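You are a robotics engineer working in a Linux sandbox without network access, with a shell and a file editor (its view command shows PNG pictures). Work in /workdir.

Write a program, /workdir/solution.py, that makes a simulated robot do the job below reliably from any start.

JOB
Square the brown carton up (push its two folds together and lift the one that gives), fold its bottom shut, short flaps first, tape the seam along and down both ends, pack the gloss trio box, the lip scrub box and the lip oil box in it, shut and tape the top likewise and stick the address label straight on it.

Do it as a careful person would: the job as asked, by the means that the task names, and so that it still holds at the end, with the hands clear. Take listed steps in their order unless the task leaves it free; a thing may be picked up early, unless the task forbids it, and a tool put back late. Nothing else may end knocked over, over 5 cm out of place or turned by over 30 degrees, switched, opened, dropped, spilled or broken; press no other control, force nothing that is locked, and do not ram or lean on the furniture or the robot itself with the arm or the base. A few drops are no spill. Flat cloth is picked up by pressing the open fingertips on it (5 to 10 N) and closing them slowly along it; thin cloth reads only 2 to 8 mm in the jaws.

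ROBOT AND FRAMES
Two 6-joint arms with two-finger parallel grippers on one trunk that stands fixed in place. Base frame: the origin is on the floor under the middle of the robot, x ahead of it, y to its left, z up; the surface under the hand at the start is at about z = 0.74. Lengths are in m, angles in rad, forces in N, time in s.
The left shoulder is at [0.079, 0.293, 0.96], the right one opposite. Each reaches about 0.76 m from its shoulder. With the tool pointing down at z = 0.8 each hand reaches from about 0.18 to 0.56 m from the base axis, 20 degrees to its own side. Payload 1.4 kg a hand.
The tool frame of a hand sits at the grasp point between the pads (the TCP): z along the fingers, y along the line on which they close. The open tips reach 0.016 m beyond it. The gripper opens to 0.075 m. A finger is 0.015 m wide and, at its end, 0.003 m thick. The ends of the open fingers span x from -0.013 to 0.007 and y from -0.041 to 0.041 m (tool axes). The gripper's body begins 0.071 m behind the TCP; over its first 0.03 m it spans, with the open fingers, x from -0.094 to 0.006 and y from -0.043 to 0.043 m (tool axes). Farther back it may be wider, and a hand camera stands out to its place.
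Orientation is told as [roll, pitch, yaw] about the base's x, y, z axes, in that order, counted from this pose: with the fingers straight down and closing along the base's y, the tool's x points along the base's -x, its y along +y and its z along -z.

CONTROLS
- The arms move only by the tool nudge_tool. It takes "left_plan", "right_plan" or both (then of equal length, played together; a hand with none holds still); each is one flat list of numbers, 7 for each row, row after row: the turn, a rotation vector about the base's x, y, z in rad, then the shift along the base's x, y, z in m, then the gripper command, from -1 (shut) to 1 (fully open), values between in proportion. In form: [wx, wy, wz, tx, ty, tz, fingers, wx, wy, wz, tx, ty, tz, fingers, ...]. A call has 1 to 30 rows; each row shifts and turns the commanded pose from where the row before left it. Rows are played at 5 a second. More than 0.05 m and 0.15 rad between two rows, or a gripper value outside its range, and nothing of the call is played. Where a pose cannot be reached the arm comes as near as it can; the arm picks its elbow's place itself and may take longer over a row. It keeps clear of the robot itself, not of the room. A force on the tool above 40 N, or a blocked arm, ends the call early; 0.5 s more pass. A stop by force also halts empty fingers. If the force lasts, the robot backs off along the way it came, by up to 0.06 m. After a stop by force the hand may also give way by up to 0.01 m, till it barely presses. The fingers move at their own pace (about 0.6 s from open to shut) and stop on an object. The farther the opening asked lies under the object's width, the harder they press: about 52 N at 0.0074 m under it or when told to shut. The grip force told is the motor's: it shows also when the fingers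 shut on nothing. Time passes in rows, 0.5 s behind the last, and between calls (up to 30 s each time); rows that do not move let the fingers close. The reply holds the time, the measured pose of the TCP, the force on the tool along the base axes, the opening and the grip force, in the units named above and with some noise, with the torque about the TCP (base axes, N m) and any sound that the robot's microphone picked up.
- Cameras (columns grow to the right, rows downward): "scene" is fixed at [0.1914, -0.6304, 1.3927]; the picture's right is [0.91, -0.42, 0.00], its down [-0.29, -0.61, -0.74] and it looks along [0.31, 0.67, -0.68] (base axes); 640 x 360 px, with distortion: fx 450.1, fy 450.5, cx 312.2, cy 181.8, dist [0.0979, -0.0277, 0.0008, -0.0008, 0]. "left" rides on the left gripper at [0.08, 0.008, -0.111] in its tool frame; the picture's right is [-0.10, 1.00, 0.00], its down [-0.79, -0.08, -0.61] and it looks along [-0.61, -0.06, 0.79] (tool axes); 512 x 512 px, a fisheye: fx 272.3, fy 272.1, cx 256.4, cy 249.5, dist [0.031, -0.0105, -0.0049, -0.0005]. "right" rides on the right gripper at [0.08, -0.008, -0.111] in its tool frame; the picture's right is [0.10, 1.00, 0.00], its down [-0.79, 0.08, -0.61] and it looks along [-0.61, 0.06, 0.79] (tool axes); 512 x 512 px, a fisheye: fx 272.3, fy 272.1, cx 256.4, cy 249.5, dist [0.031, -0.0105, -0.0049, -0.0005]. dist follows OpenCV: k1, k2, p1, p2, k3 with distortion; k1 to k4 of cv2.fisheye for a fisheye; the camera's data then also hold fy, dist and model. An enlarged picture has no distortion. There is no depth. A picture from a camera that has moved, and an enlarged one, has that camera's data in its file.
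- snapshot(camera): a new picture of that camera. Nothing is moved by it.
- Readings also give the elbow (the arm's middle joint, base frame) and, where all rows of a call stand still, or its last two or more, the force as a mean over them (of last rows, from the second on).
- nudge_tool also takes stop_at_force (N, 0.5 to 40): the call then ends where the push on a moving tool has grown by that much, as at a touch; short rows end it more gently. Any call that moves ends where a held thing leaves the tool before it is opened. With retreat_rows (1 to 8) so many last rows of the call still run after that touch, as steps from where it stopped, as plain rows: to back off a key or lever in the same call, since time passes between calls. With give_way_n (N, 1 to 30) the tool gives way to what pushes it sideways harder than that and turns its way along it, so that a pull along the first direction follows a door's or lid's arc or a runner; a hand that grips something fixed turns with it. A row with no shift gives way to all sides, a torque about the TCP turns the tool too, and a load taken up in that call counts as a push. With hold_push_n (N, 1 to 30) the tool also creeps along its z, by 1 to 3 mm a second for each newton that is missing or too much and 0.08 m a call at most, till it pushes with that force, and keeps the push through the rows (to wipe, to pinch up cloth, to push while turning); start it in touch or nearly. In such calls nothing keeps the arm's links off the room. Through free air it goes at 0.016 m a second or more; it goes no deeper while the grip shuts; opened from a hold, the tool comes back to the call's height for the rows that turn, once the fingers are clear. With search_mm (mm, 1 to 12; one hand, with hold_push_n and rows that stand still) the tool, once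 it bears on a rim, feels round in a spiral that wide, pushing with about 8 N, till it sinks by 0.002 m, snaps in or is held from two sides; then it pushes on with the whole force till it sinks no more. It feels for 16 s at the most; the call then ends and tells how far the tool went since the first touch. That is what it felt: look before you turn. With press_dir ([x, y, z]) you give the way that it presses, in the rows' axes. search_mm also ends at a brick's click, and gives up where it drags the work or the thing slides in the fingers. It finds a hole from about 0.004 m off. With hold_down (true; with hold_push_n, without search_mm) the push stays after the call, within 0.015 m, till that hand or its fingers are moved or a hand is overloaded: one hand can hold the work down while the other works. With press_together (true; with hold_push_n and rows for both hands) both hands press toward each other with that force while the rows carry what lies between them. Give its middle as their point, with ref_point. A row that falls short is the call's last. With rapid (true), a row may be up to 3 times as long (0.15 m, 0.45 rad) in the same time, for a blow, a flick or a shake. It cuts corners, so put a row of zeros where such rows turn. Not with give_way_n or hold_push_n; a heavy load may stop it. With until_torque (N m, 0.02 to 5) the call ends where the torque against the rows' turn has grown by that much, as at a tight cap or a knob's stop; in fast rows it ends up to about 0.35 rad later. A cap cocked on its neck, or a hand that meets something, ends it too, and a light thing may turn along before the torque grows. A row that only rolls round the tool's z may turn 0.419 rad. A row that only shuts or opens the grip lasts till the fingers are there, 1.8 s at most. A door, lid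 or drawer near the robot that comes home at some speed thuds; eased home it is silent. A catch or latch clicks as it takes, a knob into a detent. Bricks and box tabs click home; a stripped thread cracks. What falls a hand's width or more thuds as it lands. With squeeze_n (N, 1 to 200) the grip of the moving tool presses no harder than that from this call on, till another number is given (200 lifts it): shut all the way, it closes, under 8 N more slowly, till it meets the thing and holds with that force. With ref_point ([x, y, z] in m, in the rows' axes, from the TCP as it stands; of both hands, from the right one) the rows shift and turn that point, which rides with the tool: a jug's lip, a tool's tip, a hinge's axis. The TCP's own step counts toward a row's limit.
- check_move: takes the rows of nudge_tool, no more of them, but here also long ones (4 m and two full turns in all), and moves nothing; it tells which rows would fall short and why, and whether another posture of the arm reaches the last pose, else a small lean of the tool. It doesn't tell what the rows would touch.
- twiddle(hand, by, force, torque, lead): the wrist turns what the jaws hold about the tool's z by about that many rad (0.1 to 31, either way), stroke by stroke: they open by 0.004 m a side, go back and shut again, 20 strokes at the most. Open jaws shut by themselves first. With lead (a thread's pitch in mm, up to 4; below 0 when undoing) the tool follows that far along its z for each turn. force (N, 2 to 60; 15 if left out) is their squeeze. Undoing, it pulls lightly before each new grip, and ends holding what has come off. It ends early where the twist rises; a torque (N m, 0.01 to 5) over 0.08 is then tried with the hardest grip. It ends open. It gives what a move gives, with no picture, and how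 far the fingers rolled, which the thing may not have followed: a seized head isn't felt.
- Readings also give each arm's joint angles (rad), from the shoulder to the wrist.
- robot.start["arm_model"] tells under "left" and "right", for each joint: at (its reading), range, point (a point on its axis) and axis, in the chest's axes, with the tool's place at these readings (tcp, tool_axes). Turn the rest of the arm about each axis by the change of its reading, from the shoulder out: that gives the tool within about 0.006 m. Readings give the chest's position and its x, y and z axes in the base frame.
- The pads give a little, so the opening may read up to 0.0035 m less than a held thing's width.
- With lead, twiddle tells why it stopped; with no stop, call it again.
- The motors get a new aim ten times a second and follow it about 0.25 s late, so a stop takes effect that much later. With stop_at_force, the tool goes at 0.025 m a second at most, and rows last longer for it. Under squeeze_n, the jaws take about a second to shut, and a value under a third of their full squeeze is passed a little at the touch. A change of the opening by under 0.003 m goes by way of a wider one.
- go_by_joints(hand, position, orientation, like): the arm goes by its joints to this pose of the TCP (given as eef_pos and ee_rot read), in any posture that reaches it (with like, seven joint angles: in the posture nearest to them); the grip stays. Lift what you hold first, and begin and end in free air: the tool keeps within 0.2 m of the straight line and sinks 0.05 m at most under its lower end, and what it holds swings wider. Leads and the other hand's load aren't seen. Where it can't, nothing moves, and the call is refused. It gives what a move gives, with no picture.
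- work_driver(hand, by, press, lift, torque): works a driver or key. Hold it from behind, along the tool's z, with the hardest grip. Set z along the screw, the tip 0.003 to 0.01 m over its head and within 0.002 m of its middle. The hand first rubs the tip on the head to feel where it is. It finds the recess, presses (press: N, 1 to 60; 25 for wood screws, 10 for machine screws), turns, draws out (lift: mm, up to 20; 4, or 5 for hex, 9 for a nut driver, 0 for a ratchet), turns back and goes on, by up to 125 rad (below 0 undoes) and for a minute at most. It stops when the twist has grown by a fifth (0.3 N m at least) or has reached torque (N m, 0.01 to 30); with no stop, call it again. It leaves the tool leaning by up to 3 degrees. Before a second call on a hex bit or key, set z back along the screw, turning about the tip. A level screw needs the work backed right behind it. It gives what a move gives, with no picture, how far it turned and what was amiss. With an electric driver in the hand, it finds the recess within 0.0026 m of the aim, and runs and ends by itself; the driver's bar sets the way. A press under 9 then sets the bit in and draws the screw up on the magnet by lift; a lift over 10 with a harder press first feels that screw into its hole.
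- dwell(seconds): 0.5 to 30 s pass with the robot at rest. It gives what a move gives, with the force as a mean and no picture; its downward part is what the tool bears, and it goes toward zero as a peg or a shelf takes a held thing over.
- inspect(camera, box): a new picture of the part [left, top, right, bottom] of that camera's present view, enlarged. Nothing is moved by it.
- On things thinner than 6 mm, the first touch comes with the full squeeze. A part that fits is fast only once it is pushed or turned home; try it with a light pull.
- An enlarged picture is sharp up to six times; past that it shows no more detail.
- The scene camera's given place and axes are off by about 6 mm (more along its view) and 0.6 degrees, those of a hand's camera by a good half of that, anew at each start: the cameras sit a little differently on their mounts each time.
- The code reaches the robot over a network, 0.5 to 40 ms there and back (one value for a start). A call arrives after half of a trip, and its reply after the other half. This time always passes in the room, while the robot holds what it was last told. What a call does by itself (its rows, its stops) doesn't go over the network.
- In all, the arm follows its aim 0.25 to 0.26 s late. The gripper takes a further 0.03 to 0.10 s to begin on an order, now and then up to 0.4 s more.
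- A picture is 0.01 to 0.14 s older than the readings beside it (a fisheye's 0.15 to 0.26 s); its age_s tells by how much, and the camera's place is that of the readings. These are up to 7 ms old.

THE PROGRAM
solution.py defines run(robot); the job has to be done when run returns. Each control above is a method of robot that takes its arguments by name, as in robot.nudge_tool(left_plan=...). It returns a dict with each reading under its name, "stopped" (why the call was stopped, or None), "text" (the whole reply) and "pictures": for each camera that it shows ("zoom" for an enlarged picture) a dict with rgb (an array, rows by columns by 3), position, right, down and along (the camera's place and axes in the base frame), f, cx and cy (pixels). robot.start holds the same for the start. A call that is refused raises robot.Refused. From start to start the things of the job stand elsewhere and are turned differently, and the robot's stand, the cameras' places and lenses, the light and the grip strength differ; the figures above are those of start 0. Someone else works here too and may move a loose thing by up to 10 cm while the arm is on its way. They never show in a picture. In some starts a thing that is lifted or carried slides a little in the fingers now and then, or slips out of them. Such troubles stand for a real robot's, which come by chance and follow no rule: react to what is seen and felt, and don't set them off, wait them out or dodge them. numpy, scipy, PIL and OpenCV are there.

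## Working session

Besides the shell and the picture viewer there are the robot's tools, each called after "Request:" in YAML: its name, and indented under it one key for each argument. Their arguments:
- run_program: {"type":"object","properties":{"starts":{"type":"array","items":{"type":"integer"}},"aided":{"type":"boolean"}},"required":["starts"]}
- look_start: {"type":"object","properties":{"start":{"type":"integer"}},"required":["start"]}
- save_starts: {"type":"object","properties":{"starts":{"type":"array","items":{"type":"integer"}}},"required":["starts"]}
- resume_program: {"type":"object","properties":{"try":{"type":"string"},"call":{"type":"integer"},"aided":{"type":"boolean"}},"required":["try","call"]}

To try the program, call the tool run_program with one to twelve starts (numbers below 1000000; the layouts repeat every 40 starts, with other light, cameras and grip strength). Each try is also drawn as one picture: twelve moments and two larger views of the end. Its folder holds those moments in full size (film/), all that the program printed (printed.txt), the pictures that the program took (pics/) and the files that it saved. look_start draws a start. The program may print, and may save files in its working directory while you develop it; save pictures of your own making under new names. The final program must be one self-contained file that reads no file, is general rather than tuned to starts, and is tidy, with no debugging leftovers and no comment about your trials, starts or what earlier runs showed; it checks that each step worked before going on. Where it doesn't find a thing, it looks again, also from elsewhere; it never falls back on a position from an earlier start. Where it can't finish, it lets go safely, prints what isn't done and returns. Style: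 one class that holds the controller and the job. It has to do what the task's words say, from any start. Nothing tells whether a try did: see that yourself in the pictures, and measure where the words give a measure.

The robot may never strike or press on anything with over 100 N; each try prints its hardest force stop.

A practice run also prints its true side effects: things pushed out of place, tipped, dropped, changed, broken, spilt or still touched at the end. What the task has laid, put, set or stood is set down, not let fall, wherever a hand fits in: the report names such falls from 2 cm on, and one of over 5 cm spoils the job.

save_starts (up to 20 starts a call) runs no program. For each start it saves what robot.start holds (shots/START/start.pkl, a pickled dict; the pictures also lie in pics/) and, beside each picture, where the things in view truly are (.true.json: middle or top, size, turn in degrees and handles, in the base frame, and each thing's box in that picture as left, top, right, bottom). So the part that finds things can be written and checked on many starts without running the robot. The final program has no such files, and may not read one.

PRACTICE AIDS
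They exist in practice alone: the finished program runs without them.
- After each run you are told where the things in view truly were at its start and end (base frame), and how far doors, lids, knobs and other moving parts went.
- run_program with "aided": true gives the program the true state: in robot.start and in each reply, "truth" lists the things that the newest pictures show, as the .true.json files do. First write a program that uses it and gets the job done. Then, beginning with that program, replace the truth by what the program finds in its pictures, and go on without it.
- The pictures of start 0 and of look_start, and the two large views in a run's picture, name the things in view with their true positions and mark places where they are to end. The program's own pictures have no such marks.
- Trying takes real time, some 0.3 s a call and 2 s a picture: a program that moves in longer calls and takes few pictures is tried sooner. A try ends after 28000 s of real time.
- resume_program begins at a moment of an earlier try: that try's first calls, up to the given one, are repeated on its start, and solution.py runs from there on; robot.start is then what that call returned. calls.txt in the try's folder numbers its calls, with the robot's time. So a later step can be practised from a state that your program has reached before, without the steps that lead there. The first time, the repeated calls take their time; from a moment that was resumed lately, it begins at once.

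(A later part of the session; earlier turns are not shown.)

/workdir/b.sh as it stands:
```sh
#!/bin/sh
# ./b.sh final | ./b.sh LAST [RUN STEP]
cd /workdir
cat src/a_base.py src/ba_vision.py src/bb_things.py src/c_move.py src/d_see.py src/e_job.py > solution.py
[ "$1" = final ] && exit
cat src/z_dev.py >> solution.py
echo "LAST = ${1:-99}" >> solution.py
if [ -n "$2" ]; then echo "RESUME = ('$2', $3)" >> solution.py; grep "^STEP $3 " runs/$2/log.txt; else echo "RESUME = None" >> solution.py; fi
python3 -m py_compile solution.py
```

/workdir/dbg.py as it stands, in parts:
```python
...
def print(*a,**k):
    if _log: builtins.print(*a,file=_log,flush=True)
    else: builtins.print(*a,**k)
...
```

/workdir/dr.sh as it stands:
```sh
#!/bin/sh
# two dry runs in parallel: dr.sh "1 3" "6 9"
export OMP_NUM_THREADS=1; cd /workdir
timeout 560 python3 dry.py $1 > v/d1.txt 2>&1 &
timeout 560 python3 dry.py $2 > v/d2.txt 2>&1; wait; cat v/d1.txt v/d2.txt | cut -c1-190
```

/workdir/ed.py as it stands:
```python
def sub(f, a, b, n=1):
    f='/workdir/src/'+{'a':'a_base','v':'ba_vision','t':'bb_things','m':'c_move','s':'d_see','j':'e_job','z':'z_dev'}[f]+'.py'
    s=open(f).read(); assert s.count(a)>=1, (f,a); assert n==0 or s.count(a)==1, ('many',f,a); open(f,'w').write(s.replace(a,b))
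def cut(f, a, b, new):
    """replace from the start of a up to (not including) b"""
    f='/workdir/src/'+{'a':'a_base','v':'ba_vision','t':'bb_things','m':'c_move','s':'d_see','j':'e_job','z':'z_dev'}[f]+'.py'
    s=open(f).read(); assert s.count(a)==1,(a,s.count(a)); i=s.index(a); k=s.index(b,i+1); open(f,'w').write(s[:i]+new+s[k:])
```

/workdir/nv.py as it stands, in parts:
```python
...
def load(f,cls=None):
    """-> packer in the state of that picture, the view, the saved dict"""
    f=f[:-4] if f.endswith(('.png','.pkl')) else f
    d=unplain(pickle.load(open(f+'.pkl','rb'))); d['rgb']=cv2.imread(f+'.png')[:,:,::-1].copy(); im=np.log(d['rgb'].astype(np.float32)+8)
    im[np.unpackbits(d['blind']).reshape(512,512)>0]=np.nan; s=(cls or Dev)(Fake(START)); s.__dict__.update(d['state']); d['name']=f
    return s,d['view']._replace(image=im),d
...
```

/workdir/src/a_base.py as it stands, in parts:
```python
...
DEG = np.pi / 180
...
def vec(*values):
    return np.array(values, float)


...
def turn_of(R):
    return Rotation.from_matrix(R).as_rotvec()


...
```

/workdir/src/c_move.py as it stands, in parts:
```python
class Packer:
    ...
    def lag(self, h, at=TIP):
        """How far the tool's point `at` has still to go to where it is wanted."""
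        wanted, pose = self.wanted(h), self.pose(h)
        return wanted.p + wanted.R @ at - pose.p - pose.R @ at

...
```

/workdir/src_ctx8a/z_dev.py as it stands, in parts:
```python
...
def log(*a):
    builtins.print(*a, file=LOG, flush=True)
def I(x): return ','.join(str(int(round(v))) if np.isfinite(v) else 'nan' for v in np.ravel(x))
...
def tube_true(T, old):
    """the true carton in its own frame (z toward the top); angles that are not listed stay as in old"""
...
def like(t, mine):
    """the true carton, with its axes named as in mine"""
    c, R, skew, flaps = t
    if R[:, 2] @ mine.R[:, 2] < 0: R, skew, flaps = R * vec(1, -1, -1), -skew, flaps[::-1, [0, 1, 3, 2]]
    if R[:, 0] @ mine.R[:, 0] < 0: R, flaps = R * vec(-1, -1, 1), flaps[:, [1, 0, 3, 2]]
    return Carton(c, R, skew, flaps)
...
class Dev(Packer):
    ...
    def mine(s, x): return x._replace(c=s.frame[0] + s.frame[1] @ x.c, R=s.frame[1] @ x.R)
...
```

```bash
cd /workdir && cat src/bb_things.py src/z_dev.py
```

```text
# ---------------------------------------------------------------- the things

# Half the size of a thing that stands on the table, its colours, its coloured rectangles, the turns at which it is sought,
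# and a function that gives its edges and solids for an eye; all in its own frame.
Thing = namedtuple('Thing', 'half colours marks turns shape')
# A level rectangle of one colour; a framed one has another colour all round it.
Mark = namedtuple('Mark', 'colour middle half framed', defaults=(True,))


def block(centre, half):
    return Box(vec(*centre), np.eye(3), vec(*half))


def flat_shape(eye):
    """Edges and creases of the flat carton; x runs from the fold under its upper short wall to the other fold."""
    def at(x, y):
        return vec(x, y, min((x + .19) / .16, 1) * .0056)

    edges = [edge(at(.19, -.048), at(.19, .048), EX, STEP), edge(at(-.03, -.045), at(-.03, .045), EX, LINE)]
    for k in (1, -1):
        edges += [edge(at(.188, k * .052), at(.188, k * .128), EX, STEP),
                  edge(at(-.187, k * .0465), at(-.033, k * .0465), EY, LINE),
                  edge(at(-.027, k * .05), at(.187, k * .05), EY, LINE),
                  edge(at(-.03, k * .055), at(-.03, k * .125), EX, LINE)]
        facing = (eye[1] * k - .13) / eye[2]
        if facing < 0:
            edges += [edge(at(-.027, k * .13), at(.187, k * .13), EY * k, STEP),
                      edge(at(-.187, k * .1265), at(-.033, k * .1265), EY * k, STEP)]
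        else:
            edges += [edge(vec(-.187, k * .13, -.007), vec(.027, k * .13, -.007), EY * k, STEP)]
        if facing > .3:
            edges += [edge(at(-.027, k * .13), at(.187, k * .13), -EY * k, STEP)]
    height = -.007 * (eye[0] < -.19)
    return joined(edges + [edge(vec(-.189, -.125, height), vec(-.189, .125, height), -EX, STEP)]), []


def plain_box(colour, *half):
    box = block((0, 0, 0), half)
    return Thing(box.half, [colour], [Mark(colour, (0, 0, z), half[:2]) for z in (half[2], -half[2])],
                 np.arange(-90, 90, 9) * (.5 if half[0] == half[1] else 1), lambda eye: (edges_of([box], .007), [box]))


ROLLER, ROLL, GUN_WEIGHT = vec(.141, -.05, 0), vec(.036, .009, 0), 4.5
HANDLE = block((-.0915, -.017, 0), (.0615, .0105, .017))
GUN_EDGES = joined([circle(ROLL + EZ * .024, .052, 40), circle(ROLL + EZ * .0243, .036, 32),
                    circle(ROLL + EZ * .028, .0134, 12), circle(ROLLER + EZ * .025, .012, 12), edges_of([HANDLE], .009)])
GUN_BALLS = np.array([[x, -.017, 0, .019] for x in (-.14, -.11, -.08, -.05)]
                     + [[*(ROLL + heading(a) * .026), .032] for a in range(0, 360, 60)]
                     + [[x, y, z, .012] for x, y in ((.141, -.05), (.118, -.034), (.1, -.02)) for z in (-.018, .018)])
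LABEL = block((0, -.026, .0375), (.038, .057, .0002))
FEEDER = block((0, .004, 0), (.06, .055, .037))
BOXES = ('gloss trio box', 'lip scrub box', 'lip oil box')
THINGS = {
    'flat carton': Thing(vec(.19, .13, .007), ['card'], [Mark('card', (0, 0, 0), (.19, .13))], range(-88, 90, 4), flat_shape),
    'gloss trio box': plain_box('pink', .0525, .025, .013),
    'lip oil box': plain_box('yellow', .0475, .016, .016),
    'lip scrub box': plain_box('green', .026, .026, .02),
    'tape gun': Thing(vec(.154, .063, .029), ['red', 'tape', 'black'],
                      [Mark('red', (.036, .009, .026), (.034, .034)), Mark('red', (-.09, -.017, .015), (.06, .012))],
                      range(-180, 180, 6), lambda eye: (GUN_EDGES, [HANDLE, block(ROLL, (.04, .04, .022))])),
    'label feeder': Thing(vec(.06, .085, .038), ['white', 'black'],
                          [Mark('white', LABEL.c, LABEL.half[:2]), Mark('black', (0, .045, .037), (.055, .011), False)]
                          + [Mark('black', (x, 0, .037), (.009, .05), False) for x in (-.05, .05)],
                          range(-90, 90, 6), lambda eye: (edges_of([LABEL, FEEDER], .009), [LABEL, FEEDER])),
    'label': plain_box('white', .057, .038, .0002),
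    'table': Thing(vec(.36, .6, 0), [], [Mark('wood', (0, 0, 0), (.36, .6), False)], range(-60, 60, 2), None),
    'leaflet': Thing(vec(.21, .03, 0), [], [Mark('white', (0, .03, 0), (.21, .03)), Mark('wood', (0, -.015, 0), (.21, .015), False)],
                     range(-21, 22, 3), None)}

# The set-up carton: the middle of its walls; its axes, along its long walls, across them and along the tube; how far
# it is off square; and the angles of the two short and the two long flaps, at the upper and at the lower end.
Carton = namedtuple('Carton', 'c R skew flaps')
BOARD, FLAP, TOP = .0035, .08, .0535
# The angles of an end's flaps at the stages of shutting it.
STAGES = OPEN, *_ = (0, 0, 0, 0), (50, 50, 0, 0), (86, 86, 0, 0), (88, 88, 52, 52), (90, 90, 90, 90)


def panels(carton):
    """The carton's walls and flaps, by name."""
    (u, f, w), found = carton.R.T, {}
    across, square = mix(f, u, carton.skew), mix(u, -f, carton.skew)
    for i, (middle, inward) in enumerate(((u * .11, -square), (u * -.11, square), (across * .08, -f), (across * -.08, f))):
        kind, width, height = ('short', .08, .0465) if i < 2 else ('long', .11, .05)
        side = np.cross(w, inward)
        found[f'carton wall {i}'] = Box(carton.c + middle - inward * BOARD / 2, np.stack([inward, side, w], 1),
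                                        vec(BOARD / 2, width + .002, height))
        for end, out, angle in zip(('upper', 'lower'), (w, -w), carton.flaps[:, i]):
            along, face = mix(out, inward, angle), mix(inward, -out, angle)
            found[f'carton {end} {kind} flap {i}'] = Box(
                carton.c + middle + out * height + along * FLAP / 2 - face * BOARD / 2,
                np.stack([face, side, along], 1), vec(BOARD / 2, width - .002, FLAP / 2))
    return found


def settled(carton):
    """The carton, set down on the table."""
    lowest = min(box.c[2] - np.abs(box.R[2]) @ box.half for box in panels(carton).values())
    return carton._replace(c=carton.c + EZ * (TABLE - lowest))


def lying(flat, skew):
    """The tube that the flat carton makes when its lower wall stays in place."""
    u, w, _ = flat.R.T
    return settled(Carton(flat.c - u * .08 * (1 + sin(skew)), np.c_[u, -EZ, w], skew, np.zeros((2, 4))))


def faced_up(carton):
    """A standing carton with the end that is on top as its upper end and its long axis pointing to the right."""
    c, R, skew, flaps = carton
    if R[2, 2] < -.5:
        R, skew, flaps = R * vec(1, -1, -1), -skew, flaps[::-1, [0, 1, 3, 2]]
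    if R[2, 2] > .5 and R[:, 0] @ heading(-60) < 0:
        R, flaps = R * vec(-1, -1, 1), flaps[:, [1, 0, 3, 2]]
    return Carton(c, R, skew, flaps)


def on(box, grasp, lift=0, force=None):
    """The waypoint for a grasp that is given in the frame of the box."""
    return Way(box.c + box.R @ grasp.p + EZ * lift, box.R @ grasp.R, grasp.grip, force)


def between(a, b, share):
    """The box that is part of the way from a to b."""
    return Box(a.c + (b.c - a.c) * share, turn(turn_of(b.R @ a.R.T) * share) @ a.R, a.half)


def apart(a, b):
    """How far the farthest corner of a box lies from where it was."""
    return length(corners(a) - corners(b)).max()


def finger_on(h, box, hold, lift=0, force=None):
    """Shut fingers on a point of the box, leaning away from their arm's root and rolled as the hold tells."""
    point, lean, roll = hold
    p = box.c + box.R @ point
    out = unit(at_height(p - ARMS[h].root, 0))
    return poke(p + EZ * lift, frame_zx(mix(-EZ, out, lean), -out) @ yawed(roll), -EZ, force)


def holds_at(points):
    return [(point, lean, roll) for point in points for lean in (10, 25, 38, 48, -12, -28) for roll in (0, 45, -45, 90, -90)]


def balls_of(name):
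    """The balls that cover a thing that is carried, in its own frame."""
    return GUN_BALLS if name == 'tape gun' else np.c_[corners(block((0, 0, 0), THINGS[name].half - .008)), [.008] * 8]


def symmetries(name):
    """The turns that leave a small box as it was."""
    return range(0, 360, 90 if THINGS[name].half[0] == THINGS[name].half[1] else 180)


def grasps_on(name, leans):
    """The ways to take a small box across its width, in its own frame."""
    half = THINGS[name].half
    return [Way(EZ * max(.024 - half[2], half[2] - .004), frame_zy(mix(-EZ, heading(yaw), lean), heading(yaw + 90)), 1)
            for lean in leans for yaw in symmetries(name)]


def gun_grasps(side):
    """The ways to take the gun's handle: with the hand's camera toward the nose (-1) or away from it (1)."""
    return [Way(vec(-.045, -.017, -.004), frame_zy(mix(-EZ, EX, lean), EY * side), .6)
            for lean in ((15, 20, 10) if side < 0 else (0, 10, 20, 30, -10, 40))]


# Balls that cover the flat carton, and these with the room that squaring it up takes.
FLAT_BALLS = np.array([[x, y, 0, .06] for x in np.linspace(-.15, .15, 5) for y in (-.09, 0, .09)])
SQUARING_BALLS = np.vstack([FLAT_BALLS, [[-.22, y, 0, .07] for y in (-.07, .07)], [[-.28, .045, .04, .07], [.2, 0, 0, .07]]])
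ACROSS, ASLANT = -90, -32
# Where a kind of work is best done: a place or that of other work, the carton's yaw, balls that cover the room that it takes,
# the least distance from the table's edge, and the greatest from the left arm's root.
Work = namedtuple('Work', 'wish yaw balls margin reach')
WORK = {'squaring': Work((.41, -.14), ACROSS, SQUARING_BALLS, .11, 1),
        'short flaps': Work((.39, -.01), ACROSS, np.array([[0, 0, 0, .17]]), .095, 1),
        'long flaps': Work((.42, -.04), ASLANT, np.array([[0, 0, 0, .19]]), .13, 1),
        'packing': Work('short flaps', ACROSS, np.array([[x, y, 0, .06] for x in (-.075, .075) for y in (-.045, .045)]), .085, .445)}
# Where the left hand works most easily.
HANDY = vec(.35, .26, TABLE)
# The leans of the hand that packs a box, and of the hand that only moves it.
UPRIGHT = (0, 4, -4)
LEANING = UPRIGHT + (15, -15, 25, -25, 35, -35, 45, -45)
# Where each box lies in the carton: across it, and over its floor.
STOWAGE = {'gloss trio box': (-.028, 0), 'lip scrub box': (-.034, .026), 'lip oil box': (.034, 0)}
# Azimuth and pitch of the pictures that give the overview.
GLANCES = {'left': ((-40, 3), (-45, 44), (0, 14), (-10, 44)), 'right': ((-35, 8), (-25, 42), (20, 34), (45, 5))}
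FURTHER_GLANCES = {'left': ((-70, 25), (-25, 25), (15, 0)), 'right': ((-5, 15), (50, 25), (75, 0))}



# ================================================================ development shim (not in the final program)
import builtins, pickle, sys, os, glob, time, traceback
np.set_printoptions(precision=4, suppress=True, linewidth=200)
LOG = None
def log(*a):
    builtins.print(*a, file=LOG, flush=True)
def I(x): return ','.join(str(int(round(v))) if np.isfinite(v) else 'nan' for v in np.ravel(x))
def plain(x):
    if isinstance(x, tuple) and hasattr(x, '_fields'): return {'__nt': type(x).__name__, 'v': [plain(v) for v in x]}
    if isinstance(x, dict): return {k: plain(v) for k, v in x.items()}
    if isinstance(x, (list, tuple)): return type(x)(plain(v) for v in x)
    return x
def unplain(x):
    if isinstance(x, dict) and '__nt' in x: return globals()[x['__nt']](*[unplain(v) for v in x['v']])
    if isinstance(x, dict): return {k: unplain(v) for k, v in x.items()}
    if isinstance(x, (list, tuple)): return type(x)(unplain(v) for v in x)
    return x
def caller(n=1):
    f = sys._getframe(2); names = []
    while f and len(names) < n:
        if f.f_code.co_name not in ('play', 'move', 'go', 'snap', 'view_of', 'attempt', '<lambda>', '<listcomp>', 'look', 'glance', 'jaws', 'choose', 'choose_pair'): names.append(f'{f.f_code.co_name}:{f.f_lineno}')
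        f = f.f_back
    return '<'.join(names)
def flat_true(T):
    a = []; b = []
    for k, p in (('', (0, 0)), (' left wall', (-.03, 0)), (' back wall', (.16, 0)), (' right wall', (.19, 0)), (' back top flap', (.16, .0905)), (' back bottom flap', (.16, -.0905)), (' front top flap', (0, .0905)), (' front bottom flap', (0, -.0905)), (' left top flap', (-.03, .087)), (' left bottom flap', (-.03, -.087)), (' right top flap', (.19, .087)), (' right bottom flap', (.19, -.087))):
        if 'brown carton' + k in T: a.append(complex(*p)); b.append(complex(*T['brown carton' + k]['centre'][:2]))
    if len(a) < 3: return None
    a = np.array(a); b = np.array(b); r = ((b - b.mean()) * np.conj(a - a.mean())).sum(); r /= abs(r); c = b.mean() - r * (a.mean() - .08)
    return Box(vec(c.real, c.imag, TABLE + .007), yawed(np.angle(r) / DEG), THINGS['flat carton'].half)
SIDES = ('right', 'left', 'front', 'back')
def tube_true(T, old):
    """the true carton in its own frame (z toward the top); angles that are not listed stay as in old"""
    flaps = old.flaps.copy() if old else np.zeros((2, 4)); skew = old.skew if old else 0
    for e, end in enumerate(('top', 'bottom')):
        for i, side in enumerate(SIDES):
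            if f'brown carton {side} {end} flap' in T: flaps[e, i] = T[f'brown carton {side} {end} flap']['now']
    for side, k in (('left', 1), ('right', 1), ('back', -1)):
        if f'brown carton {side} wall' in T: skew = k * (T[f'brown carton {side} wall']['now'] - 90)
    P = panels(Carton(0 * EZ, np.eye(3), skew, flaps)); a = []; b = []
    for i, side in enumerate(SIDES):
        kind = 'short' if i < 2 else 'long'
        for mine, name in ((f'carton wall {i}', f'brown carton {side} wall' if side != 'front' else 'brown carton'), (f'carton upper {kind} flap {i}', f'brown carton {side} top flap'), (f'carton lower {kind} flap {i}', f'brown carton {side} bottom flap')):
            if name in T: a.append(P[mine].c); b.append(T[name]['centre'])
    if len(a) < 4: return None
    a = np.array(a); b = np.array(b); R = Rotation.align_vectors(b - b.mean(0), a - a.mean(0))[0].as_matrix()
    return Carton(b.mean(0) - R @ a.mean(0), R, skew, flaps)
def like(t, mine):
    """the true carton, with its axes named as in mine"""
    c, R, skew, flaps = t
    if R[:, 2] @ mine.R[:, 2] < 0: R, skew, flaps = R * vec(1, -1, -1), -skew, flaps[::-1, [0, 1, 3, 2]]
    if R[:, 0] @ mine.R[:, 0] < 0: R, flaps = R * vec(-1, -1, 1), flaps[:, [1, 0, 3, 2]]
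    return Carton(c, R, skew, flaps)
class Spy:
    def __init__(s, robot): s.r, s.n, s.truth, s.start, s.Refused = robot, 0, {}, robot.start, robot.Refused; s.take(robot.start)
    def take(s, reply):
        s.fresh = {t['name']: t for t in reply.get('truth') or []}; s.truth.update(s.fresh)
        return reply
    def __getattr__(s, name):
        def call(**k):
            s.n += 1
            return s.take(getattr(s.r, name)(**k))
        return call
class Dev(Packer):
    USE_TRUTH = True
    def __init__(s, robot):
        super().__init__(Spy(robot)); s.pics = 0; s.frame = (0 * EZ, np.eye(3)); s.true_tube = None; s.first = 0; s.last_step = 99; s.seen = {}; s.sups = []
    def view_of(s, h):
        v = super().view_of(h); s.pics += 1; name = f'{s.pics:03d}_{h[0]}'; s.seen.update(s.robot.fresh)
        cv2.imwrite(name + '.png', s.reading['pictures'][h]['rgb'][:, :, ::-1])
        pickle.dump(plain(dict(view=v._replace(image=None), blind=np.packbits(np.isnan(v.image[..., 0])), truth=s.robot.truth, fresh=s.robot.fresh, state=s.state(), where=caller(3))), open(name + '.pkl', 'wb'))
        return v
    def state(s): return {k: v for k, v in s.__dict__.items() if k not in ('robot', 'reading', 'rng', 'seen', 'first', 'last_step')}
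    def mine(s, x): return x._replace(c=s.frame[0] + s.frame[1] @ x.c, R=s.frame[1] @ x.R)
    def true_box(s, name, T):
        if name == 'flat carton': b = flat_true(T); return b and s.mine(b)
        t = T.get(name.replace('tape', 'red tape'))
        if name == 'label feeder':
            t = T.get('address label')
            return t and s.mine(Box(vec(*t['centre']) - yawed(t['yaw']) @ LABEL.c, yawed(t['yaw']), THINGS[name].half))
        return t and s.mine(Box(vec(*t['centre']), yawed(t['yaw']), THINGS[name].half))
    def miss(s, name, T):
        t, b = s.true_box(name, T), s.room[name]
        if not t: return '?'
        return f"{I((b.c - t.c)[:2] * 1e3)} {wrap(yaw_of(b.R[:, 0]) - yaw_of(t.R[:, 0]), 90 if 'scrub' in name else 180 if 'box' in name else 360):.1f}"
    def calibrate(s, views, anew):
        miss = super().calibrate(views, anew); t = flat_true(s.robot.truth); b = s.room['flat carton']
        if t: R = b.R @ t.R.T; s.frame = (b.c - R @ t.c, R); log('cal', len(views), I(miss), 'frame', I((b.c - t.c) * 1e3), round(yaw_of(R[:, 0]), 1))
        return miss
    def seek(s, name, views, guess, within, turns=None):
        r = super().seek(name, views, guess, within, turns); s.score = r[1]; return r
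    def fit(s, *a, **k):
        r = super().fit(*a, **k); s.support = np.nanmean(r.support); return r
    def find(s, name, views):
        try: super().find(name, views)
        except Trouble:
            t = s.true_box(name, s.robot.truth); log('NOT FOUND', name)
            if not (t and s.USE_TRUTH): raise
            s.room[name] = t
        log('find', name, round(s.score, 2), s.miss(name, s.robot.truth), 'at', I(s.room[name].c[:2] * 1e3), I(yaw_of(s.room[name].R[:, 0])))
    def recognize(s, name, views):
        r = super().recognize(name, views); T = s.seen; s.seen = {}
        log(f'  #{s.pics} recognize', name, f'{s.score:.2f} {s.support:.2f} moved', r and round(r * 1e3), 'err', s.miss(name, T), 'at', I(s.room[name].c[:2] * 1e3), I(yaw_of(s.room[name].R[:, 0])), caller())
        return r
    def look(s, h, *a, **k):
        if sys._getframe(2).f_code.co_name != 'x' and h == 'left': s.seen = {}
        return super().look(h, *a, **k)
    def fit_carton(s, *a):
        r = super().fit_carton(*a); s.sups.append(r[0]); return r
    def is_packed(s, name):
        r = super().is_packed(name); t = tube_true(s.robot.fresh, s.true_tube); T = s.robot.truth
        if t: t = like(t, s.carton._replace(R=s.frame[1].T @ s.carton.R))
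        log(f'  #{s.pics} packed', r, *[f"{n.split()[1]} {I((vec(*T[n]['centre']) - t.c) @ t.R * 1e3)} {wrap(T[n]['yaw'] - yaw_of(t.R[:, 0]), 90):.0f}" for n in BOXES if t and n in s.robot.fresh])
        return r
    def show(s, c): return f"{I(c.c * 1e3)} u{I(c.R[:, 0] * 100)} skew {c.skew:.0f} flaps {I(c.flaps[0])}/{I(c.flaps[1])}"
    def see_carton(s, *a, **k):
        guess = s.carton; s.seen = {}; s.sups = []; r = super().see_carton(*a, **k); s.support = max(s.sups[-len(a[0]) - 1:] if a and len(s.sups) < 20 else s.sups); t = tube_true(s.seen, s.true_tube); c = s.carton
        if t:
            s.true_tube = t; t = like(s.mine(t), c); rot = turn_of(c.R @ t.R.T) / DEG
            log(f'  #{s.pics} carton true', s.show(t), f'| guess off {I((guess.c - t.c) * 1e3)} {I(turn_of(guess.R @ t.R.T) / DEG)} | fit {s.support:.2f}/{len(s.sups)} err', I((c.c - t.c) * 1e3), I(rot), f'{c.skew - t.skew:.0f}', I(c.flaps[0] - t.flaps[0]), caller())
            if s.USE_TRUTH and (length(c.c - t.c) > .012 or length(rot) > 5 or abs(c.skew - t.skew) > 6 or np.abs(c.flaps[0] - t.flaps[0]).max() > 15):
                s.set_carton(t._replace(R=turn(-rot * DEG * vec(-1, -1, 0)) @ t.R if length(rot[:2]) < 5 else t.R)); log('     (truth used)')
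        else: log(f'  #{s.pics} carton fit', s.show(c), f'{s.support:.2f}', caller())
        return r
    def play(s, targets):
        try: super().play(targets)
        except Trouble:
            log('STOP', caller(2), s.reading['text'][:600]); log({h: [I(t[h].q / DEG) for t in targets[::4]] for h in targets[0]}, {h: I(s.joints(h) / DEG) for h in HANDS}); raise
        ang = ' '.join(''.join(w[0] for w in k.split()[2:]) + f"={t['now']:.0f}" for k, t in s.robot.fresh.items() if 'now' in t and abs(t['now']) > 3)
        builtins.print(s.robot.n, f"t{s.reading['time_s']:.0f}", caller(2), *[f"{h[0]}:{I(s.pose(h).p * 1e3)} lag{I(s.lag(h) * 1e3)} F{I(s.reading[h + '_force'])} w{s.width(h) * 1e3:.0f} q{I(s.joints(h) / DEG)}" for h in targets[0]], ang, *re.findall('heard: .*', s.reading['text']), file=MOVES, flush=True)
    def roll_on(s, hold, along, over, pitch, *a):
        r = super().roll_on(hold, along, over, pitch, *a); at = s.gun_way(0, 0, 0).at
        builtins.print('     roller aim', I((along * 1e3, over * 1e3, pitch)), 'at', I(vec(*r) * 1e3), 'side', I(s.lag('right', at) @ s.carton.R[:, 1] * 1e3), file=MOVES, flush=True)
        return r
    def steps(s): return super().steps()[s.first:s.last_step + 1]
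    def mark(s, i, name):
        pickle.dump(plain(dict(state=s.state(), truth=s.robot.truth, n=s.robot.n)), open(f'step{i}.pkl', 'wb'))
        for f in (LOG, MOVES): builtins.print(f"STEP {i} {name} call {s.robot.n} t{s.reading['time_s']:.0f} real {time.time() - T0:.0f}", file=f, flush=True)
    def attempt(s, name, step):
        i = [x[0] for x in Packer.steps(s)].index(name); s.mark(i, name)
        def logged():
            try: step()
            except Trouble as t: log('TROUBLE', t, [f'{x.name}:{x.lineno}' for x in traceback.extract_tb(t.__traceback__)[1:]]); raise
        r = super().attempt(name, logged)
        if r and i == s.last_step: s.mark(i + 1, 'next')
        return r
def run(robot):
    global LOG, MOVES, T0
    LOG = open('log.txt', 'w'); MOVES = open('moves.txt', 'w'); T0 = time.time()
    s = Dev(robot); s.last_step = LAST
    if RESUME:
        d = unplain(pickle.load(open(f'/workdir/runs/{RESUME[0]}/step{RESUME[1]}.pkl', 'rb'))); s.__dict__.update(d['state']); s.first = RESUME[1]; s.robot.n = d.get('n', 316); s.robot.truth = {**d['truth'], **s.robot.truth}
    try: s.work()
    except Exception: log(traceback.format_exc()); raise
    finally: log(f"END call {s.robot.n} t{s.reading['time_s']:.0f} real {time.time() - T0:.0f}")
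```

```bash
cd /workdir && python3 - <<'E'
from ed import *
sub('z', """'side', I(s.lag('right', at) @ s.carton.R[:, 1] * 1e3), file=MOVES, flush=True)
        return r
""", """'side', I(s.lag('right', at) @ s.carton.R[:, 1] * 1e3), s.true_roller(), file=MOVES, flush=True)
        return r
    def true_roller(s):
        T = s.robot.fresh; g = T.get('red tape gun'); t = tube_true(T, s.true_tube)
        if not (g and t and g.get('handles')): return ''
        t = like(t, s.carton._replace(R=s.frame[1].T @ s.carton.R)); hd = g['handles'][0]; hd = hd['at'] if isinstance(hd, dict) and 'at' in hd else hd
        try: a = (vec(*g['centre']) - t.c) @ t.R * (-1, 1, 1); b = (vec(*hd) - t.c) @ t.R * (-1, 1, 1)
        except Exception: return str(g)
        d = a - b; ang = np.arctan2(d[2], d[0]) - np.arctan2(-.017, -.0915) - np.pi
        return f"| true gun c {I(a * 1e3)} handle {I(b * 1e3)} carton {I((s.mine(t).c - s.carton.c) @ s.carton.R * 1e3)} {I(turn_of(s.mine(t).R @ s.carton.R.T) / DEG)}"
    def bare_seam(s):
        r = super().bare_seam(); log(f'  #{s.pics} seam', ''.join('.' if x else '#' for x in r)); return r
""")
E
python3 - <<'E'
import pickle,glob
d=pickle.load(open(sorted(glob.glob('/workdir/runs/052_start45/0[5-9]*_r.pkl'))[-1],'rb'))
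print(d['truth']['red tape gun'])
E
./b.sh 99; time ./dr.sh "1 16" "21 29"
```

```text
{'name': 'red tape gun', 'centre': [0.435, -0.471, 0.769], 'size': [0.307, 0.125, 0.058], 'yaw': 43.0, 'tilt': 0, 'foot_top_z': [0.74, 0.798], 'handles': [[0.377, -0.547, 0.769]]}
== layout 1
   spots {'squar': '41,-14', 'short': '39,-1', 'long ': '42,-7', 'packi': '39,0'}
   slide flat carton 532,-250 -53 -> 410,-140 ['-16,0/25/0', '16,0/25/0'] {}
   sim 1106 calls 448
== layout 16
   spots {'squar': '45,-14', 'short': '44,-1', 'long ': '47,-4', 'packi': '43,6'}
   slide flat carton 515,-211 -114 -> 450,-140 ['-16,0/38/0', '16,0/10/0'] {}
      roll 0.43 5 (40, 1, 15) (33, -1, 45)
   sim 1135 calls 458
== layout 21
   spots {'squar': '41,-14', 'short': '39,-1', 'long ': '42,-8', 'packi': '39,0'}
   slide flat carton 477,-221 -126 -> 410,-140 ['-16,0/38/45', '16,0/10/0'] {}
   slide gloss trio box 665,297 100 -> 576,287 ['0,-1/25/90'] {}
   sim 1144 calls 457
== layout 29
   spots {'squar': '40,-19', 'short': '39,-1', 'long ': '42,-4', 'packi': '39,0'}
   slide flat carton 513,-220 -93 -> 400,-190 ['-16,0/25/45', '16,0/10/0'] {'leaflet': 5}
      roll 0.3 5 (33, -1, 25) (33, -1, 55)
   sim 1091 calls 435
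real	1m47.042s
user	3m20.914s
sys	0m7.829s
```

Request:
run_program:
  starts: [80,81,82,84,85,87,88,90,91,92,94,97]
  aided: true

```text
start 80: the program ran to its end; ended at 790 s after 361 calls; force stops 0; side effects: none; picture: runs/053_start80/film.png
truly, at the start (base frame, m): brown carton middle [0.449, -0.051, 0.742], turned -96.0 degrees; gloss trio box middle [0.356, 0.224, 0.753], turned 102.0 degrees; brown carton inside top [0.404, -0.046, 0.823], turned -96.0 degrees; lip scrub box middle [0.492, 0.42, 0.76], turned 101.0 degrees; lip oil box middle [0.598, 0.068, 0.756], turned -23.0 degrees; address label middle [0.602, 0.258, 0.815], turned -55.0 degrees; brown carton front bottom flap middle [0.358, -0.042, 0.742], turned to 0.0 degrees (shut 90.0, open 0.0); brown carton left bottom flap middle [0.365, -0.012, 0.748], turned to 0.0 degrees (shut 90.0, open 0.0); brown carton back bottom flap middle [0.342, -0.201, 0.751], turned to 0.0 degrees (shut 90.0, open 0.0); brown carton left wall middle [0.452, -0.021, 0.748], turned to 2.0 degrees (shut 90.0, open 0.0); brown carton right bottom flap middle [0.343, -0.231, 0.745], turned to -0.0 degrees (shut 90.0, open 0.0); brown carton back wall middle [0.433, -0.21, 0.751], turned to 178.0 degrees (shut 90.0, open 0.0); brown carton right wall middle [0.43, -0.24, 0.745], turned to 2.0 degrees (shut 90.0, open 0.0); brown carton left top flap middle [0.539, -0.029, 0.748], turned to 0.0 degrees (shut 90.0, open 0.0); brown carton front top flap middle [0.54, -0.06, 0.742], turned to 0.0 degrees (shut 90.0, open 0.0); brown carton back top flap middle [0.524, -0.219, 0.751], turned to 0.0 degrees (shut 90.0, open 0.0)
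truly, at the end (base frame, m): brown carton middle [0.398, -0.072, 0.871], turned -30.0 degrees; gloss trio box middle [0.349, 0.273, 0.753], turned 175.0 degrees; brown carton inside top [0.439, -0.001, 0.916], turned -30.0 degrees; lip scrub box middle [0.492, 0.42, 0.76], turned 101.0 degrees; lip oil box middle [0.348, 0.371, 0.756], turned 14.0 degrees; address label middle [0.602, 0.258, 0.815], turned -55.0 degrees; brown carton left wall middle [0.344, 0.053, 0.871], turned to 87.6 degrees (shut 90.0, open 0.0); brown carton left bottom flap middle [0.379, 0.031, 0.919], turned to 88.8 degrees (shut 90.0, open 0.0); brown carton back bottom flap middle [0.484, 0.066, 0.963], turned to 1.4 degrees (shut 90.0, open 0.0); red tape gun middle [0.439, -0.434, 0.769], turned 4.0 degrees; brown carton back wall middle [0.485, 0.067, 0.871], turned to 92.4 degrees (shut 90.0, open 0.0); brown carton left top flap middle [0.345, 0.053, 0.784], turned to 0.3 degrees (shut 90.0, open 0.0); brown carton front bottom flap middle [0.414, -0.044, 0.946], turned to 53.2 degrees (shut 90.0, open 0.0); brown carton back top flap middle [0.484, 0.065, 0.78], turned to 3.3 degrees (shut 90.0, open 0.0); brown carton right bottom flap middle [0.504, -0.037, 0.921], turned to 85.9 degrees (shut 90.0, open 0.0); label feeder middle [0.623, 0.273, 0.777], turned -55.0 degrees
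truly, parts that move: brown carton front bottom flap turns from 90 (shut) to 0 (open) degrees: 0 at the start, -0.2 to 90.3 on the way, 53.2 at the end; brown carton left bottom flap turns from 90 (shut) to 0 (open) degrees: 0 at the start, 0 to 132.8 on the way, 88.8 at the end; brown carton back bottom flap turns from 90 (shut) to 0 (open) degrees: 0 at the start, 0 to 14 on the way, 1.4 at the end; brown carton left wall turns from 90 (shut) to 0 (open) degrees: 2 at the start, 2 to 135 on the way, 87.6 at the end; brown carton right bottom flap turns from 90 (shut) to 0 (open) degrees: -0 at the start, -0 to 138.8 on the way, 85.9 at the end; brown carton back wall turns from 90 (shut) to 0 (open) degrees: 178 at the start, 45 to 178 on the way, 92.4 at the end; brown carton right wall turns from 90 (shut) to 0 (open) degrees: 2 at the start, 2 to 135 on the way, 87.6 at the end; brown carton left top flap turns from 90 (shut) to 0 (open) degrees: 0 at the start, -0.1 to 0.6 on the way, 0.3 at the end
Trying to fold the bottom's long flaps: the long flaps spring back too far.
Trying to fold the bottom's long flaps: the long flaps spring back too far.
Trying to fold the bottom's long flaps: the long flaps spring back too far.
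Not done: fold the bottom's long flaps; tape the bottom; turn the carton over; pack the gloss trio box; pack the lip scrub box; pack the lip oil box; fold the top's short flaps; fold the top's long flaps; tape the top; put the tape gun back; stick the label on

start 81: the program ran to its end; ended at 2260 s after 1003 calls; force stops 0; side effects: none; picture: runs/053_start81/film.png
truly, at the start (base frame, m): brown carton middle [0.484, -0.186, 0.742], turned -53.0 degrees; gloss trio box middle [0.476, 0.091, 0.753], turned -19.0 degrees; brown carton inside top [0.448, -0.213, 0.823], turned -53.0 degrees; lip scrub box middle [0.491, 0.247, 0.76], turned -56.0 degrees; lip oil box middle [0.536, 0.359, 0.756], turned -99.0 degrees; address label middle [0.639, 0.096, 0.815], turned -99.0 degrees; brown carton left bottom flap middle [0.396, -0.216, 0.748], turned to 0.0 degrees (shut 90.0, open 0.0); brown carton front bottom flap middle [0.411, -0.242, 0.742], turned to 0.0 degrees (shut 90.0, open 0.0); brown carton left wall middle [0.465, -0.162, 0.748], turned to 2.0 degrees (shut 90.0, open 0.0); brown carton left top flap middle [0.535, -0.109, 0.748], turned to 0.0 degrees (shut 90.0, open 0.0); brown carton front top flap middle [0.556, -0.131, 0.742], turned to 0.0 degrees (shut 90.0, open 0.0); brown carton back bottom flap middle [0.508, -0.369, 0.751], turned to 0.0 degrees (shut 90.0, open 0.0); label feeder middle [0.664, 0.092, 0.777], turned -99.0 degrees; brown carton back wall middle [0.581, -0.313, 0.751], turned to 178.0 degrees (shut 90.0, open 0.0); brown carton back top flap middle [0.653, -0.258, 0.751], turned to 0.0 degrees (shut 90.0, open 0.0)
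truly, at the end (base frame, m): brown carton middle [0.37, -0.138, 0.792], turned 146.0 degrees; address label middle [0.434, -0.04, 0.845], turned -125.0 degrees; brown carton front top flap middle [0.393, -0.105, 0.843], turned to 90.2 degrees (shut 90.0, open 0.0); brown carton right top flap middle [0.357, -0.029, 0.839], turned to 89.9 degrees (shut 90.0, open 0.0); brown carton right wall middle [0.323, -0.007, 0.792], turned to 88.7 degrees (shut 90.0, open 0.0); red tape gun middle [0.518, -0.567, 0.769], turned -6.0 degrees; brown carton back top flap middle [0.437, -0.035, 0.843], turned to 90.2 degrees (shut 90.0, open 0.0); brown carton left top flap middle [0.473, -0.111, 0.839], turned to 89.9 degrees (shut 90.0, open 0.0); brown carton back wall middle [0.46, -0.002, 0.792], turned to 91.3 degrees (shut 90.0, open 0.0); brown carton left wall middle [0.507, -0.133, 0.792], turned to 88.7 degrees (shut 90.0, open 0.0); brown carton front bottom flap middle [0.393, -0.105, 0.742], turned to 90.0 degrees (shut 90.0, open 0.0)
truly, parts that move: brown carton left bottom flap turns from 90 (shut) to 0 (open) degrees: 0 at the start, 0 to 138.6 on the way, 89.7 at the end; brown carton front bottom flap turns from 90 (shut) to 0 (open) degrees: 0 at the start, -0.4 to 90.3 on the way, 90 at the end; brown carton left wall turns from 90 (shut) to 0 (open) degrees: 2 at the start, 2 to 135 on the way, 88.7 at the end; brown carton left top flap turns from 90 (shut) to 0 (open) degrees: 0 at the start, 0 to 138.9 on the way, 89.9 at the end; brown carton front top flap turns from 90 (shut) to 0 (open) degrees: 0 at the start, -2.7 to 90.3 on the way, 90.2 at the end; brown carton back bottom flap turns from 90 (shut) to 0 (open) degrees: 0 at the start, -2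 to 90.1 on the way, 90 at the end; brown carton back wall turns from 90 (shut) to 0 (open) degrees: 178 at the start, 45 to 178 on the way, 91.3 at the end; brown carton back top flap turns from 90 (shut) to 0 (open) degrees: 0 at the start, -3.1 to 90.2 on the way, 90.2 at the end
Trying to fold the bottom's long flaps: the long flaps spring back too far.
Trying to tape the bottom: a move was stopped (out of reach).
Trying to tape the bottom: a move was stopped (stopped in row 30 (right hand): the arm was blocked; the commanded pose is now the measured one).
The tape has gaps.

start 82: the program ran to its end; ended at 908 s after 421 calls; force stops 1, the hardest at 40 N; side effects: none; picture: runs/053_start82/film.png
truly, at the start (base frame, m): gloss trio box middle [0.502, 0.077, 0.753], turned -14.0 degrees; brown carton inside top [0.423, -0.163, 0.823], turned -111.0 degrees; lip scrub box middle [0.272, 0.04, 0.76], turned -80.0 degrees; lip oil box middle [0.38, 0.081, 0.756], turned -100.0 degrees; address label middle [0.539, 0.219, 0.815], turned -78.0 degrees; brown carton back bottom flap middle [0.322, -0.296, 0.751], turned to 0.0 degrees (shut 90.0, open 0.0); brown carton front bottom flap middle [0.379, -0.146, 0.742], turned to 0.0 degrees (shut 90.0, open 0.0); brown carton left bottom flap middle [0.394, -0.12, 0.748], turned to 0.0 degrees (shut 90.0, open 0.0); brown carton right bottom flap middle [0.315, -0.325, 0.745], turned to -0.0 degrees (shut 90.0, open 0.0); brown carton back wall middle [0.407, -0.328, 0.751], turned to 178.0 degrees (shut 90.0, open 0.0); label feeder middle [0.565, 0.224, 0.777], turned -78.0 degrees; brown carton left wall middle [0.475, -0.151, 0.748], turned to 2.0 degrees (shut 90.0, open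 0.0); brown carton right wall middle [0.396, -0.357, 0.745], turned to 2.0 degrees (shut 90.0, open 0.0); brown carton back top flap middle [0.492, -0.361, 0.751], turned to 0.0 degrees (shut 90.0, open 0.0); brown carton left top flap middle [0.557, -0.183, 0.748], turned to 0.0 degrees (shut 90.0, open 0.0); brown carton front top flap middle [0.55, -0.212, 0.742], turned to 0.0 degrees (shut 90.0, open 0.0)
truly, at the end (base frame, m): brown carton middle [0.372, -0.108, 0.871], turned -30.0 degrees; gloss trio box middle [0.257, 0.195, 0.753], turned -73.0 degrees; brown carton inside top [0.413, -0.037, 0.916], turned -30.0 degrees; lip scrub box middle [0.344, 0.261, 0.76], turned -8.0 degrees; lip oil box middle [0.349, 0.358, 0.756], turned 12.0 degrees; address label middle [0.539, 0.219, 0.815], turned -78.0 degrees; brown carton left wall middle [0.319, 0.017, 0.871], turned to 87.7 degrees (shut 90.0, open 0.0); brown carton left bottom flap middle [0.354, -0.004, 0.919], turned to 89.5 degrees (shut 90.0, open 0.0); brown carton back bottom flap middle [0.44, -0.004, 0.93], turned to 78.4 degrees (shut 90.0, open 0.0); brown carton back wall middle [0.46, 0.03, 0.871], turned to 92.3 degrees (shut 90.0, open 0.0); brown carton left top flap middle [0.32, 0.017, 0.784], turned to 0.5 degrees (shut 90.0, open 0.0); label feeder middle [0.565, 0.224, 0.777], turned -78.0 degrees; brown carton front bottom flap middle [0.392, -0.074, 0.93], turned to 78.8 degrees (shut 90.0, open 0.0); brown carton back top flap middle [0.459, 0.03, 0.78], turned to 0.7 degrees (shut 90.0, open 0.0); red tape gun middle [0.566, -0.55, 0.789], turned 84.0 degrees; brown carton front top flap middle [0.373, -0.107, 0.78], turned to 1.7 degrees (shut 90.0, open 0.0)
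truly, parts that move: brown carton back bottom flap turns from 90 (shut) to 0 (open) degrees: 0 at the start, 0 to 89.9 on the way, 78.4 at the end; brown carton front bottom flap turns from 90 (shut) to 0 (open) degrees: 0 at the start, -0.4 to 90.3 on the way, 78.8 at the end; brown carton left bottom flap turns from 90 (shut) to 0 (open) degrees: 0 at the start, 0 to 140.4 on the way, 89.5 at the end; brown carton right bottom flap turns from 90 (shut) to 0 (open) degrees: -0 at the start, -0 to 141.2 on the way, 89.4 at the end; brown carton back wall turns from 90 (shut) to 0 (open) degrees: 178 at the start, 49.3 to 178 on the way, 92.3 at the end; brown carton left wall turns from 90 (shut) to 0 (open) degrees: 2 at the start, 2 to 130.7 on the way, 87.7 at the end; brown carton right wall turns from 90 (shut) to 0 (open) degrees: 2 at the start, 2 to 130.7 on the way, 87.7 at the end; brown carton back top flap turns from 90 (shut) to 0 (open) degrees: 0 at the start, -2.9 to 4.1 on the way, 0.7 at the end
Trying to make room: a move was stopped (stopped in row 7 (left hand): the held thing left the tool; the commanded pose is now the measured one).
Trying to tape the bottom: a move was stopped (out of reach).
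Trying to tape the bottom: a move was stopped (stopped in row 23 (right hand): the held thing left the tool; the commanded pose is now the measured one).
Trying to tape the bottom: the right hand finds no room for its work.
Not done: tape the bottom; turn the carton over; pack the gloss trio box; pack the lip scrub box; pack the lip oil box; fold the top's short flaps; fold the top's long flaps; tape the top; put the tape gun back; stick the label on

start 84: the program ran to its end; ended at 1910 s after 866 calls; force stops 0; side effects: tape gun is still touched; picture: runs/053_start84/film.png
truly, at the start (base frame, m): brown carton middle [0.47, -0.093, 0.742], turned -60.0 degrees; gloss trio box middle [0.403, 0.26, 0.753], turned 95.0 degrees; brown carton inside top [0.432, -0.115, 0.823], turned -60.0 degrees; lip scrub box middle [0.525, 0.157, 0.76], turned 168.0 degrees; lip oil box middle [0.62, 0.084, 0.756], turned -116.0 degrees; address label middle [0.681, 0.262, 0.815], turned -69.0 degrees; brown carton left bottom flap middle [0.38, -0.111, 0.748], turned to 0.0 degrees (shut 90.0, open 0.0); brown carton front bottom flap middle [0.391, -0.138, 0.742], turned to 0.0 degrees (shut 90.0, open 0.0); brown carton left wall middle [0.455, -0.067, 0.748], turned to 2.0 degrees (shut 90.0, open 0.0); brown carton back bottom flap middle [0.472, -0.277, 0.751], turned to 0.0 degrees (shut 90.0, open 0.0); brown carton left top flap middle [0.531, -0.023, 0.748], turned to 0.0 degrees (shut 90.0, open 0.0); brown carton front top flap middle [0.549, -0.047, 0.742], turned to 0.0 degrees (shut 90.0, open 0.0); brown carton back wall middle [0.551, -0.231, 0.751], turned to 178.0 degrees (shut 90.0, open 0.0); brown carton right bottom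 flap middle [0.49, -0.301, 0.745], turned to -0.0 degrees (shut 90.0, open 0.0); brown carton back top flap middle [0.63, -0.185, 0.751], turned to 0.0 degrees (shut 90.0, open 0.0)
truly, at the end (base frame, m): brown carton middle [0.43, -0.11, 0.792], turned 143.0 degrees; gloss trio box middle [0.46, -0.064, 0.76], turned 144.0 degrees; lip scrub box middle [0.461, -0.072, 0.793], turned -129.0 degrees; address label middle [0.681, 0.262, 0.815], turned -69.0 degrees; red tape gun middle [0.469, -0.455, 0.834], turned 48.0 degrees; brown carton right top flap middle [0.422, -0.001, 0.839], turned to 90.0 degrees (shut 90.0, open 0.0); brown carton right wall middle [0.389, 0.023, 0.792], turned to 89.5 degrees (shut 90.0, open 0.0); brown carton back top flap middle [0.503, -0.011, 0.843], turned to 90.3 degrees (shut 90.0, open 0.0); pink t-shirt middle [0.584, -0.866, 0.781]; brown carton back wall middle [0.527, 0.021, 0.792], turned to 90.5 degrees (shut 90.0, open 0.0); brown carton left wall middle [0.568, -0.112, 0.792], turned to 89.5 degrees (shut 90.0, open 0.0); brown carton front top flap middle [0.454, -0.078, 0.843], turned to 90.2 degrees (shut 90.0, open 0.0); brown carton left top flap middle [0.535, -0.088, 0.839], turned to 90.0 degrees (shut 90.0, open 0.0); brown carton left bottom flap middle [0.535, -0.088, 0.745], turned to 89.7 degrees (shut 90.0, open 0.0)
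truly, parts that move: brown carton left bottom flap turns from 90 (shut) to 0 (open) degrees: 0 at the start, 0 to 137.7 on the way, 89.7 at the end; brown carton front bottom flap turns from 90 (shut) to 0 (open) degrees: 0 at the start, -1.7 to 90.3 on the way, 90 at the end; brown carton left wall turns from 90 (shut) to 0 (open) degrees: 2 at the start, 2 to 130.2 on the way, 89.5 at the end; brown carton back bottom flap turns from 90 (shut) to 0 (open) degrees: 0 at the start, -23.3 to 90.3 on the way, 90 at the end; brown carton left top flap turns from 90 (shut) to 0 (open) degrees: 0 at the start, 0 to 136.2 on the way, 90 at the end; brown carton front top flap turns from 90 (shut) to 0 (open) degrees: 0 at the start, -1.2 to 90.3 on the way, 90.2 at the end; brown carton back wall turns from 90 (shut) to 0 (open) degrees: 178 at the start, 49.8 to 178 on the way, 90.5 at the end; brown carton right bottom flap turns from 90 (shut) to 0 (open) degrees: -0 at the start, -0 to 138.5 on the way, 89.7 at the end
Trying to fold the bottom's short flaps: a short flap does not go down.
The tape has gaps.
Trying to tape the top: a move was stopped (out of reach).
Not done: tape the top; put the tape gun back; stick the label on

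start 85: the program ran to its end; ended at 1107 s after 408 calls; force stops 0; side effects: none; picture: runs/053_start85/film.png
truly, at the start (base frame, m): gloss trio box middle [0.425, 0.046, 0.753], turned -35.0 degrees; brown carton inside top [0.413, -0.134, 0.823], turned -98.0 degrees; lip scrub box middle [0.273, 0.024, 0.76], turned 167.0 degrees; lip oil box middle [0.445, 0.183, 0.756], turned 49.0 degrees; address label middle [0.593, 0.163, 0.815], turned -66.0 degrees; brown carton back bottom flap middle [0.343, -0.285, 0.751], turned to 0.0 degrees (shut 90.0, open 0.0); brown carton front bottom flap middle [0.366, -0.127, 0.742], turned to 0.0 degrees (shut 90.0, open 0.0); brown carton right bottom flap middle [0.343, -0.316, 0.745], turned to -0.0 degrees (shut 90.0, open 0.0); brown carton left bottom flap middle [0.375, -0.098, 0.748], turned to 0.0 degrees (shut 90.0, open 0.0); brown carton back wall middle [0.434, -0.299, 0.751], turned to 178.0 degrees (shut 90.0, open 0.0); brown carton right wall middle [0.43, -0.329, 0.745], turned to 2.0 degrees (shut 90.0, open 0.0); brown carton left wall middle [0.461, -0.111, 0.748], turned to 2.0 degrees (shut 90.0, open 0.0); brown carton back top flap middle [0.524, -0.312, 0.751], turned to 0.0 degrees (shut 90.0, open 0.0); brown carton front top flap middle [0.547, -0.153, 0.742], turned to 0.0 degrees (shut 90.0, open 0.0); brown carton left top flap middle [0.548, -0.123, 0.748], turned to 0.0 degrees (shut 90.0, open 0.0); red tape gun middle [0.43, -0.481, 0.769], turned 5.0 degrees
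truly, at the end (base frame, m): brown carton middle [0.37, -0.23, 0.742], turned -23.0 degrees; gloss trio box middle [0.461, 0.271, 0.753], turned -3.0 degrees; lip scrub box middle [0.363, 0.252, 0.76], turned -96.0 degrees; lip oil box middle [0.358, 0.351, 0.756], turned 12.0 degrees; address label middle [0.593, 0.164, 0.815], turned -66.0 degrees; brown carton back bottom flap middle [0.34, -0.317, 0.906], turned to -0.7 degrees (shut 90.0, open 0.0); brown carton back wall middle [0.376, -0.232, 0.905], turned to 92.4 degrees (shut 90.0, open 0.0); brown carton right bottom flap middle [0.419, -0.305, 0.825], turned to 85.2 degrees (shut 90.0, open 0.0); brown carton left bottom flap middle [0.289, -0.248, 0.822], turned to 88.8 degrees (shut 90.0, open 0.0); brown carton front bottom flap middle [0.34, -0.301, 0.773], turned to 49.9 degrees (shut 90.0, open 0.0); brown carton right wall middle [0.476, -0.274, 0.824], turned to 87.6 degrees (shut 90.0, open 0.0); brown carton left wall middle [0.269, -0.188, 0.824], turned to 87.6 degrees (shut 90.0, open 0.0); red tape gun middle [0.43, -0.481, 0.769], turned 5.0 degrees; brown carton back top flap middle [0.411, -0.148, 0.906], turned to -0.6 degrees (shut 90.0, open 0.0); brown carton right top flap middle [0.509, -0.193, 0.823], turned to -0.0 degrees (shut 90.0, open 0.0); brown carton left top flap middle [0.304, -0.108, 0.824], turned to 1.1 degrees (shut 90.0, open 0.0)
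truly, parts that move: brown carton back bottom flap turns from 90 (shut) to 0 (open) degrees: 0 at the start, -2.6 to 11.6 on the way, -0.7 at the end; brown carton front bottom flap turns from 90 (shut) to 0 (open) degrees: 0 at the start, 0 to 90.3 on the way, 49.9 at the end; brown carton right bottom flap turns from 90 (shut) to 0 (open) degrees: -0 at the start, -0 to 138.4 on the way, 85.2 at the end; brown carton left bottom flap turns from 90 (shut) to 0 (open) degrees: 0 at the start, 0 to 140.8 on the way, 88.8 at the end; brown carton back wall turns from 90 (shut) to 0 (open) degrees: 178 at the start, 45 to 178 on the way, 92.4 at the end; brown carton right wall turns from 90 (shut) to 0 (open) degrees: 2 at the start, 2 to 135 on the way, 87.6 at the end; brown carton left wall turns from 90 (shut) to 0 (open) degrees: 2 at the start, 2 to 135 on the way, 87.6 at the end; brown carton back top flap turns from 90 (shut) to 0 (open) degrees: 0 at the start, -1.5 to 4.2 on the way, -0.6 at the end
Trying to fold the bottom's long flaps: the long flaps spring back too far.
Trying to fold the bottom's long flaps: the carton is not seen clearly.
Trying to fold the bottom's long flaps: the right camera cannot be brought near enough.
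Not done: fold the bottom's long flaps; tape the bottom; turn the carton over; pack the gloss trio box; pack the lip scrub box; pack the lip oil box; fold the top's short flaps; fold the top's long flaps; tape the top; put the tape gun back; stick the label on

start 87: the program ran to its end; ended at 2178 s after 973 calls; force stops 0; side effects: none; picture: runs/053_start87/film.png
truly, at the start (base frame, m): brown carton middle [0.437, -0.112, 0.742], turned -62.0 degrees; gloss trio box middle [0.34, 0.234, 0.753], turned -166.0 degrees; brown carton inside top [0.398, -0.133, 0.823], turned -62.0 degrees; lip scrub box middle [0.363, 0.123, 0.76], turned 21.0 degrees; lip oil box middle [0.479, 0.126, 0.756], turned 138.0 degrees; address label middle [0.59, 0.166, 0.815], turned -86.0 degrees; brown carton left bottom flap middle [0.346, -0.126, 0.748], turned to 0.0 degrees (shut 90.0, open 0.0); brown carton front bottom flap middle [0.357, -0.155, 0.742], turned to 0.0 degrees (shut 90.0, open 0.0); brown carton left wall middle [0.423, -0.085, 0.748], turned to 2.0 degrees (shut 90.0, open 0.0); brown carton back bottom flap middle [0.432, -0.296, 0.751], turned to 0.0 degrees (shut 90.0, open 0.0); brown carton back wall middle [0.513, -0.253, 0.751], turned to 178.0 degrees (shut 90.0, open 0.0); brown carton left top flap middle [0.5, -0.044, 0.748], turned to 0.0 degrees (shut 90.0, open 0.0); brown carton front top flap middle [0.518, -0.068, 0.742], turned to 0.0 degrees (shut 90.0, open 0.0); brown carton back top flap middle [0.593, -0.21, 0.751], turned to 0.0 degrees (shut 90.0, open 0.0); label feeder middle [0.616, 0.168, 0.777], turned -86.0 degrees; red tape gun middle [0.479, -0.538, 0.769], turned 9.0 degrees
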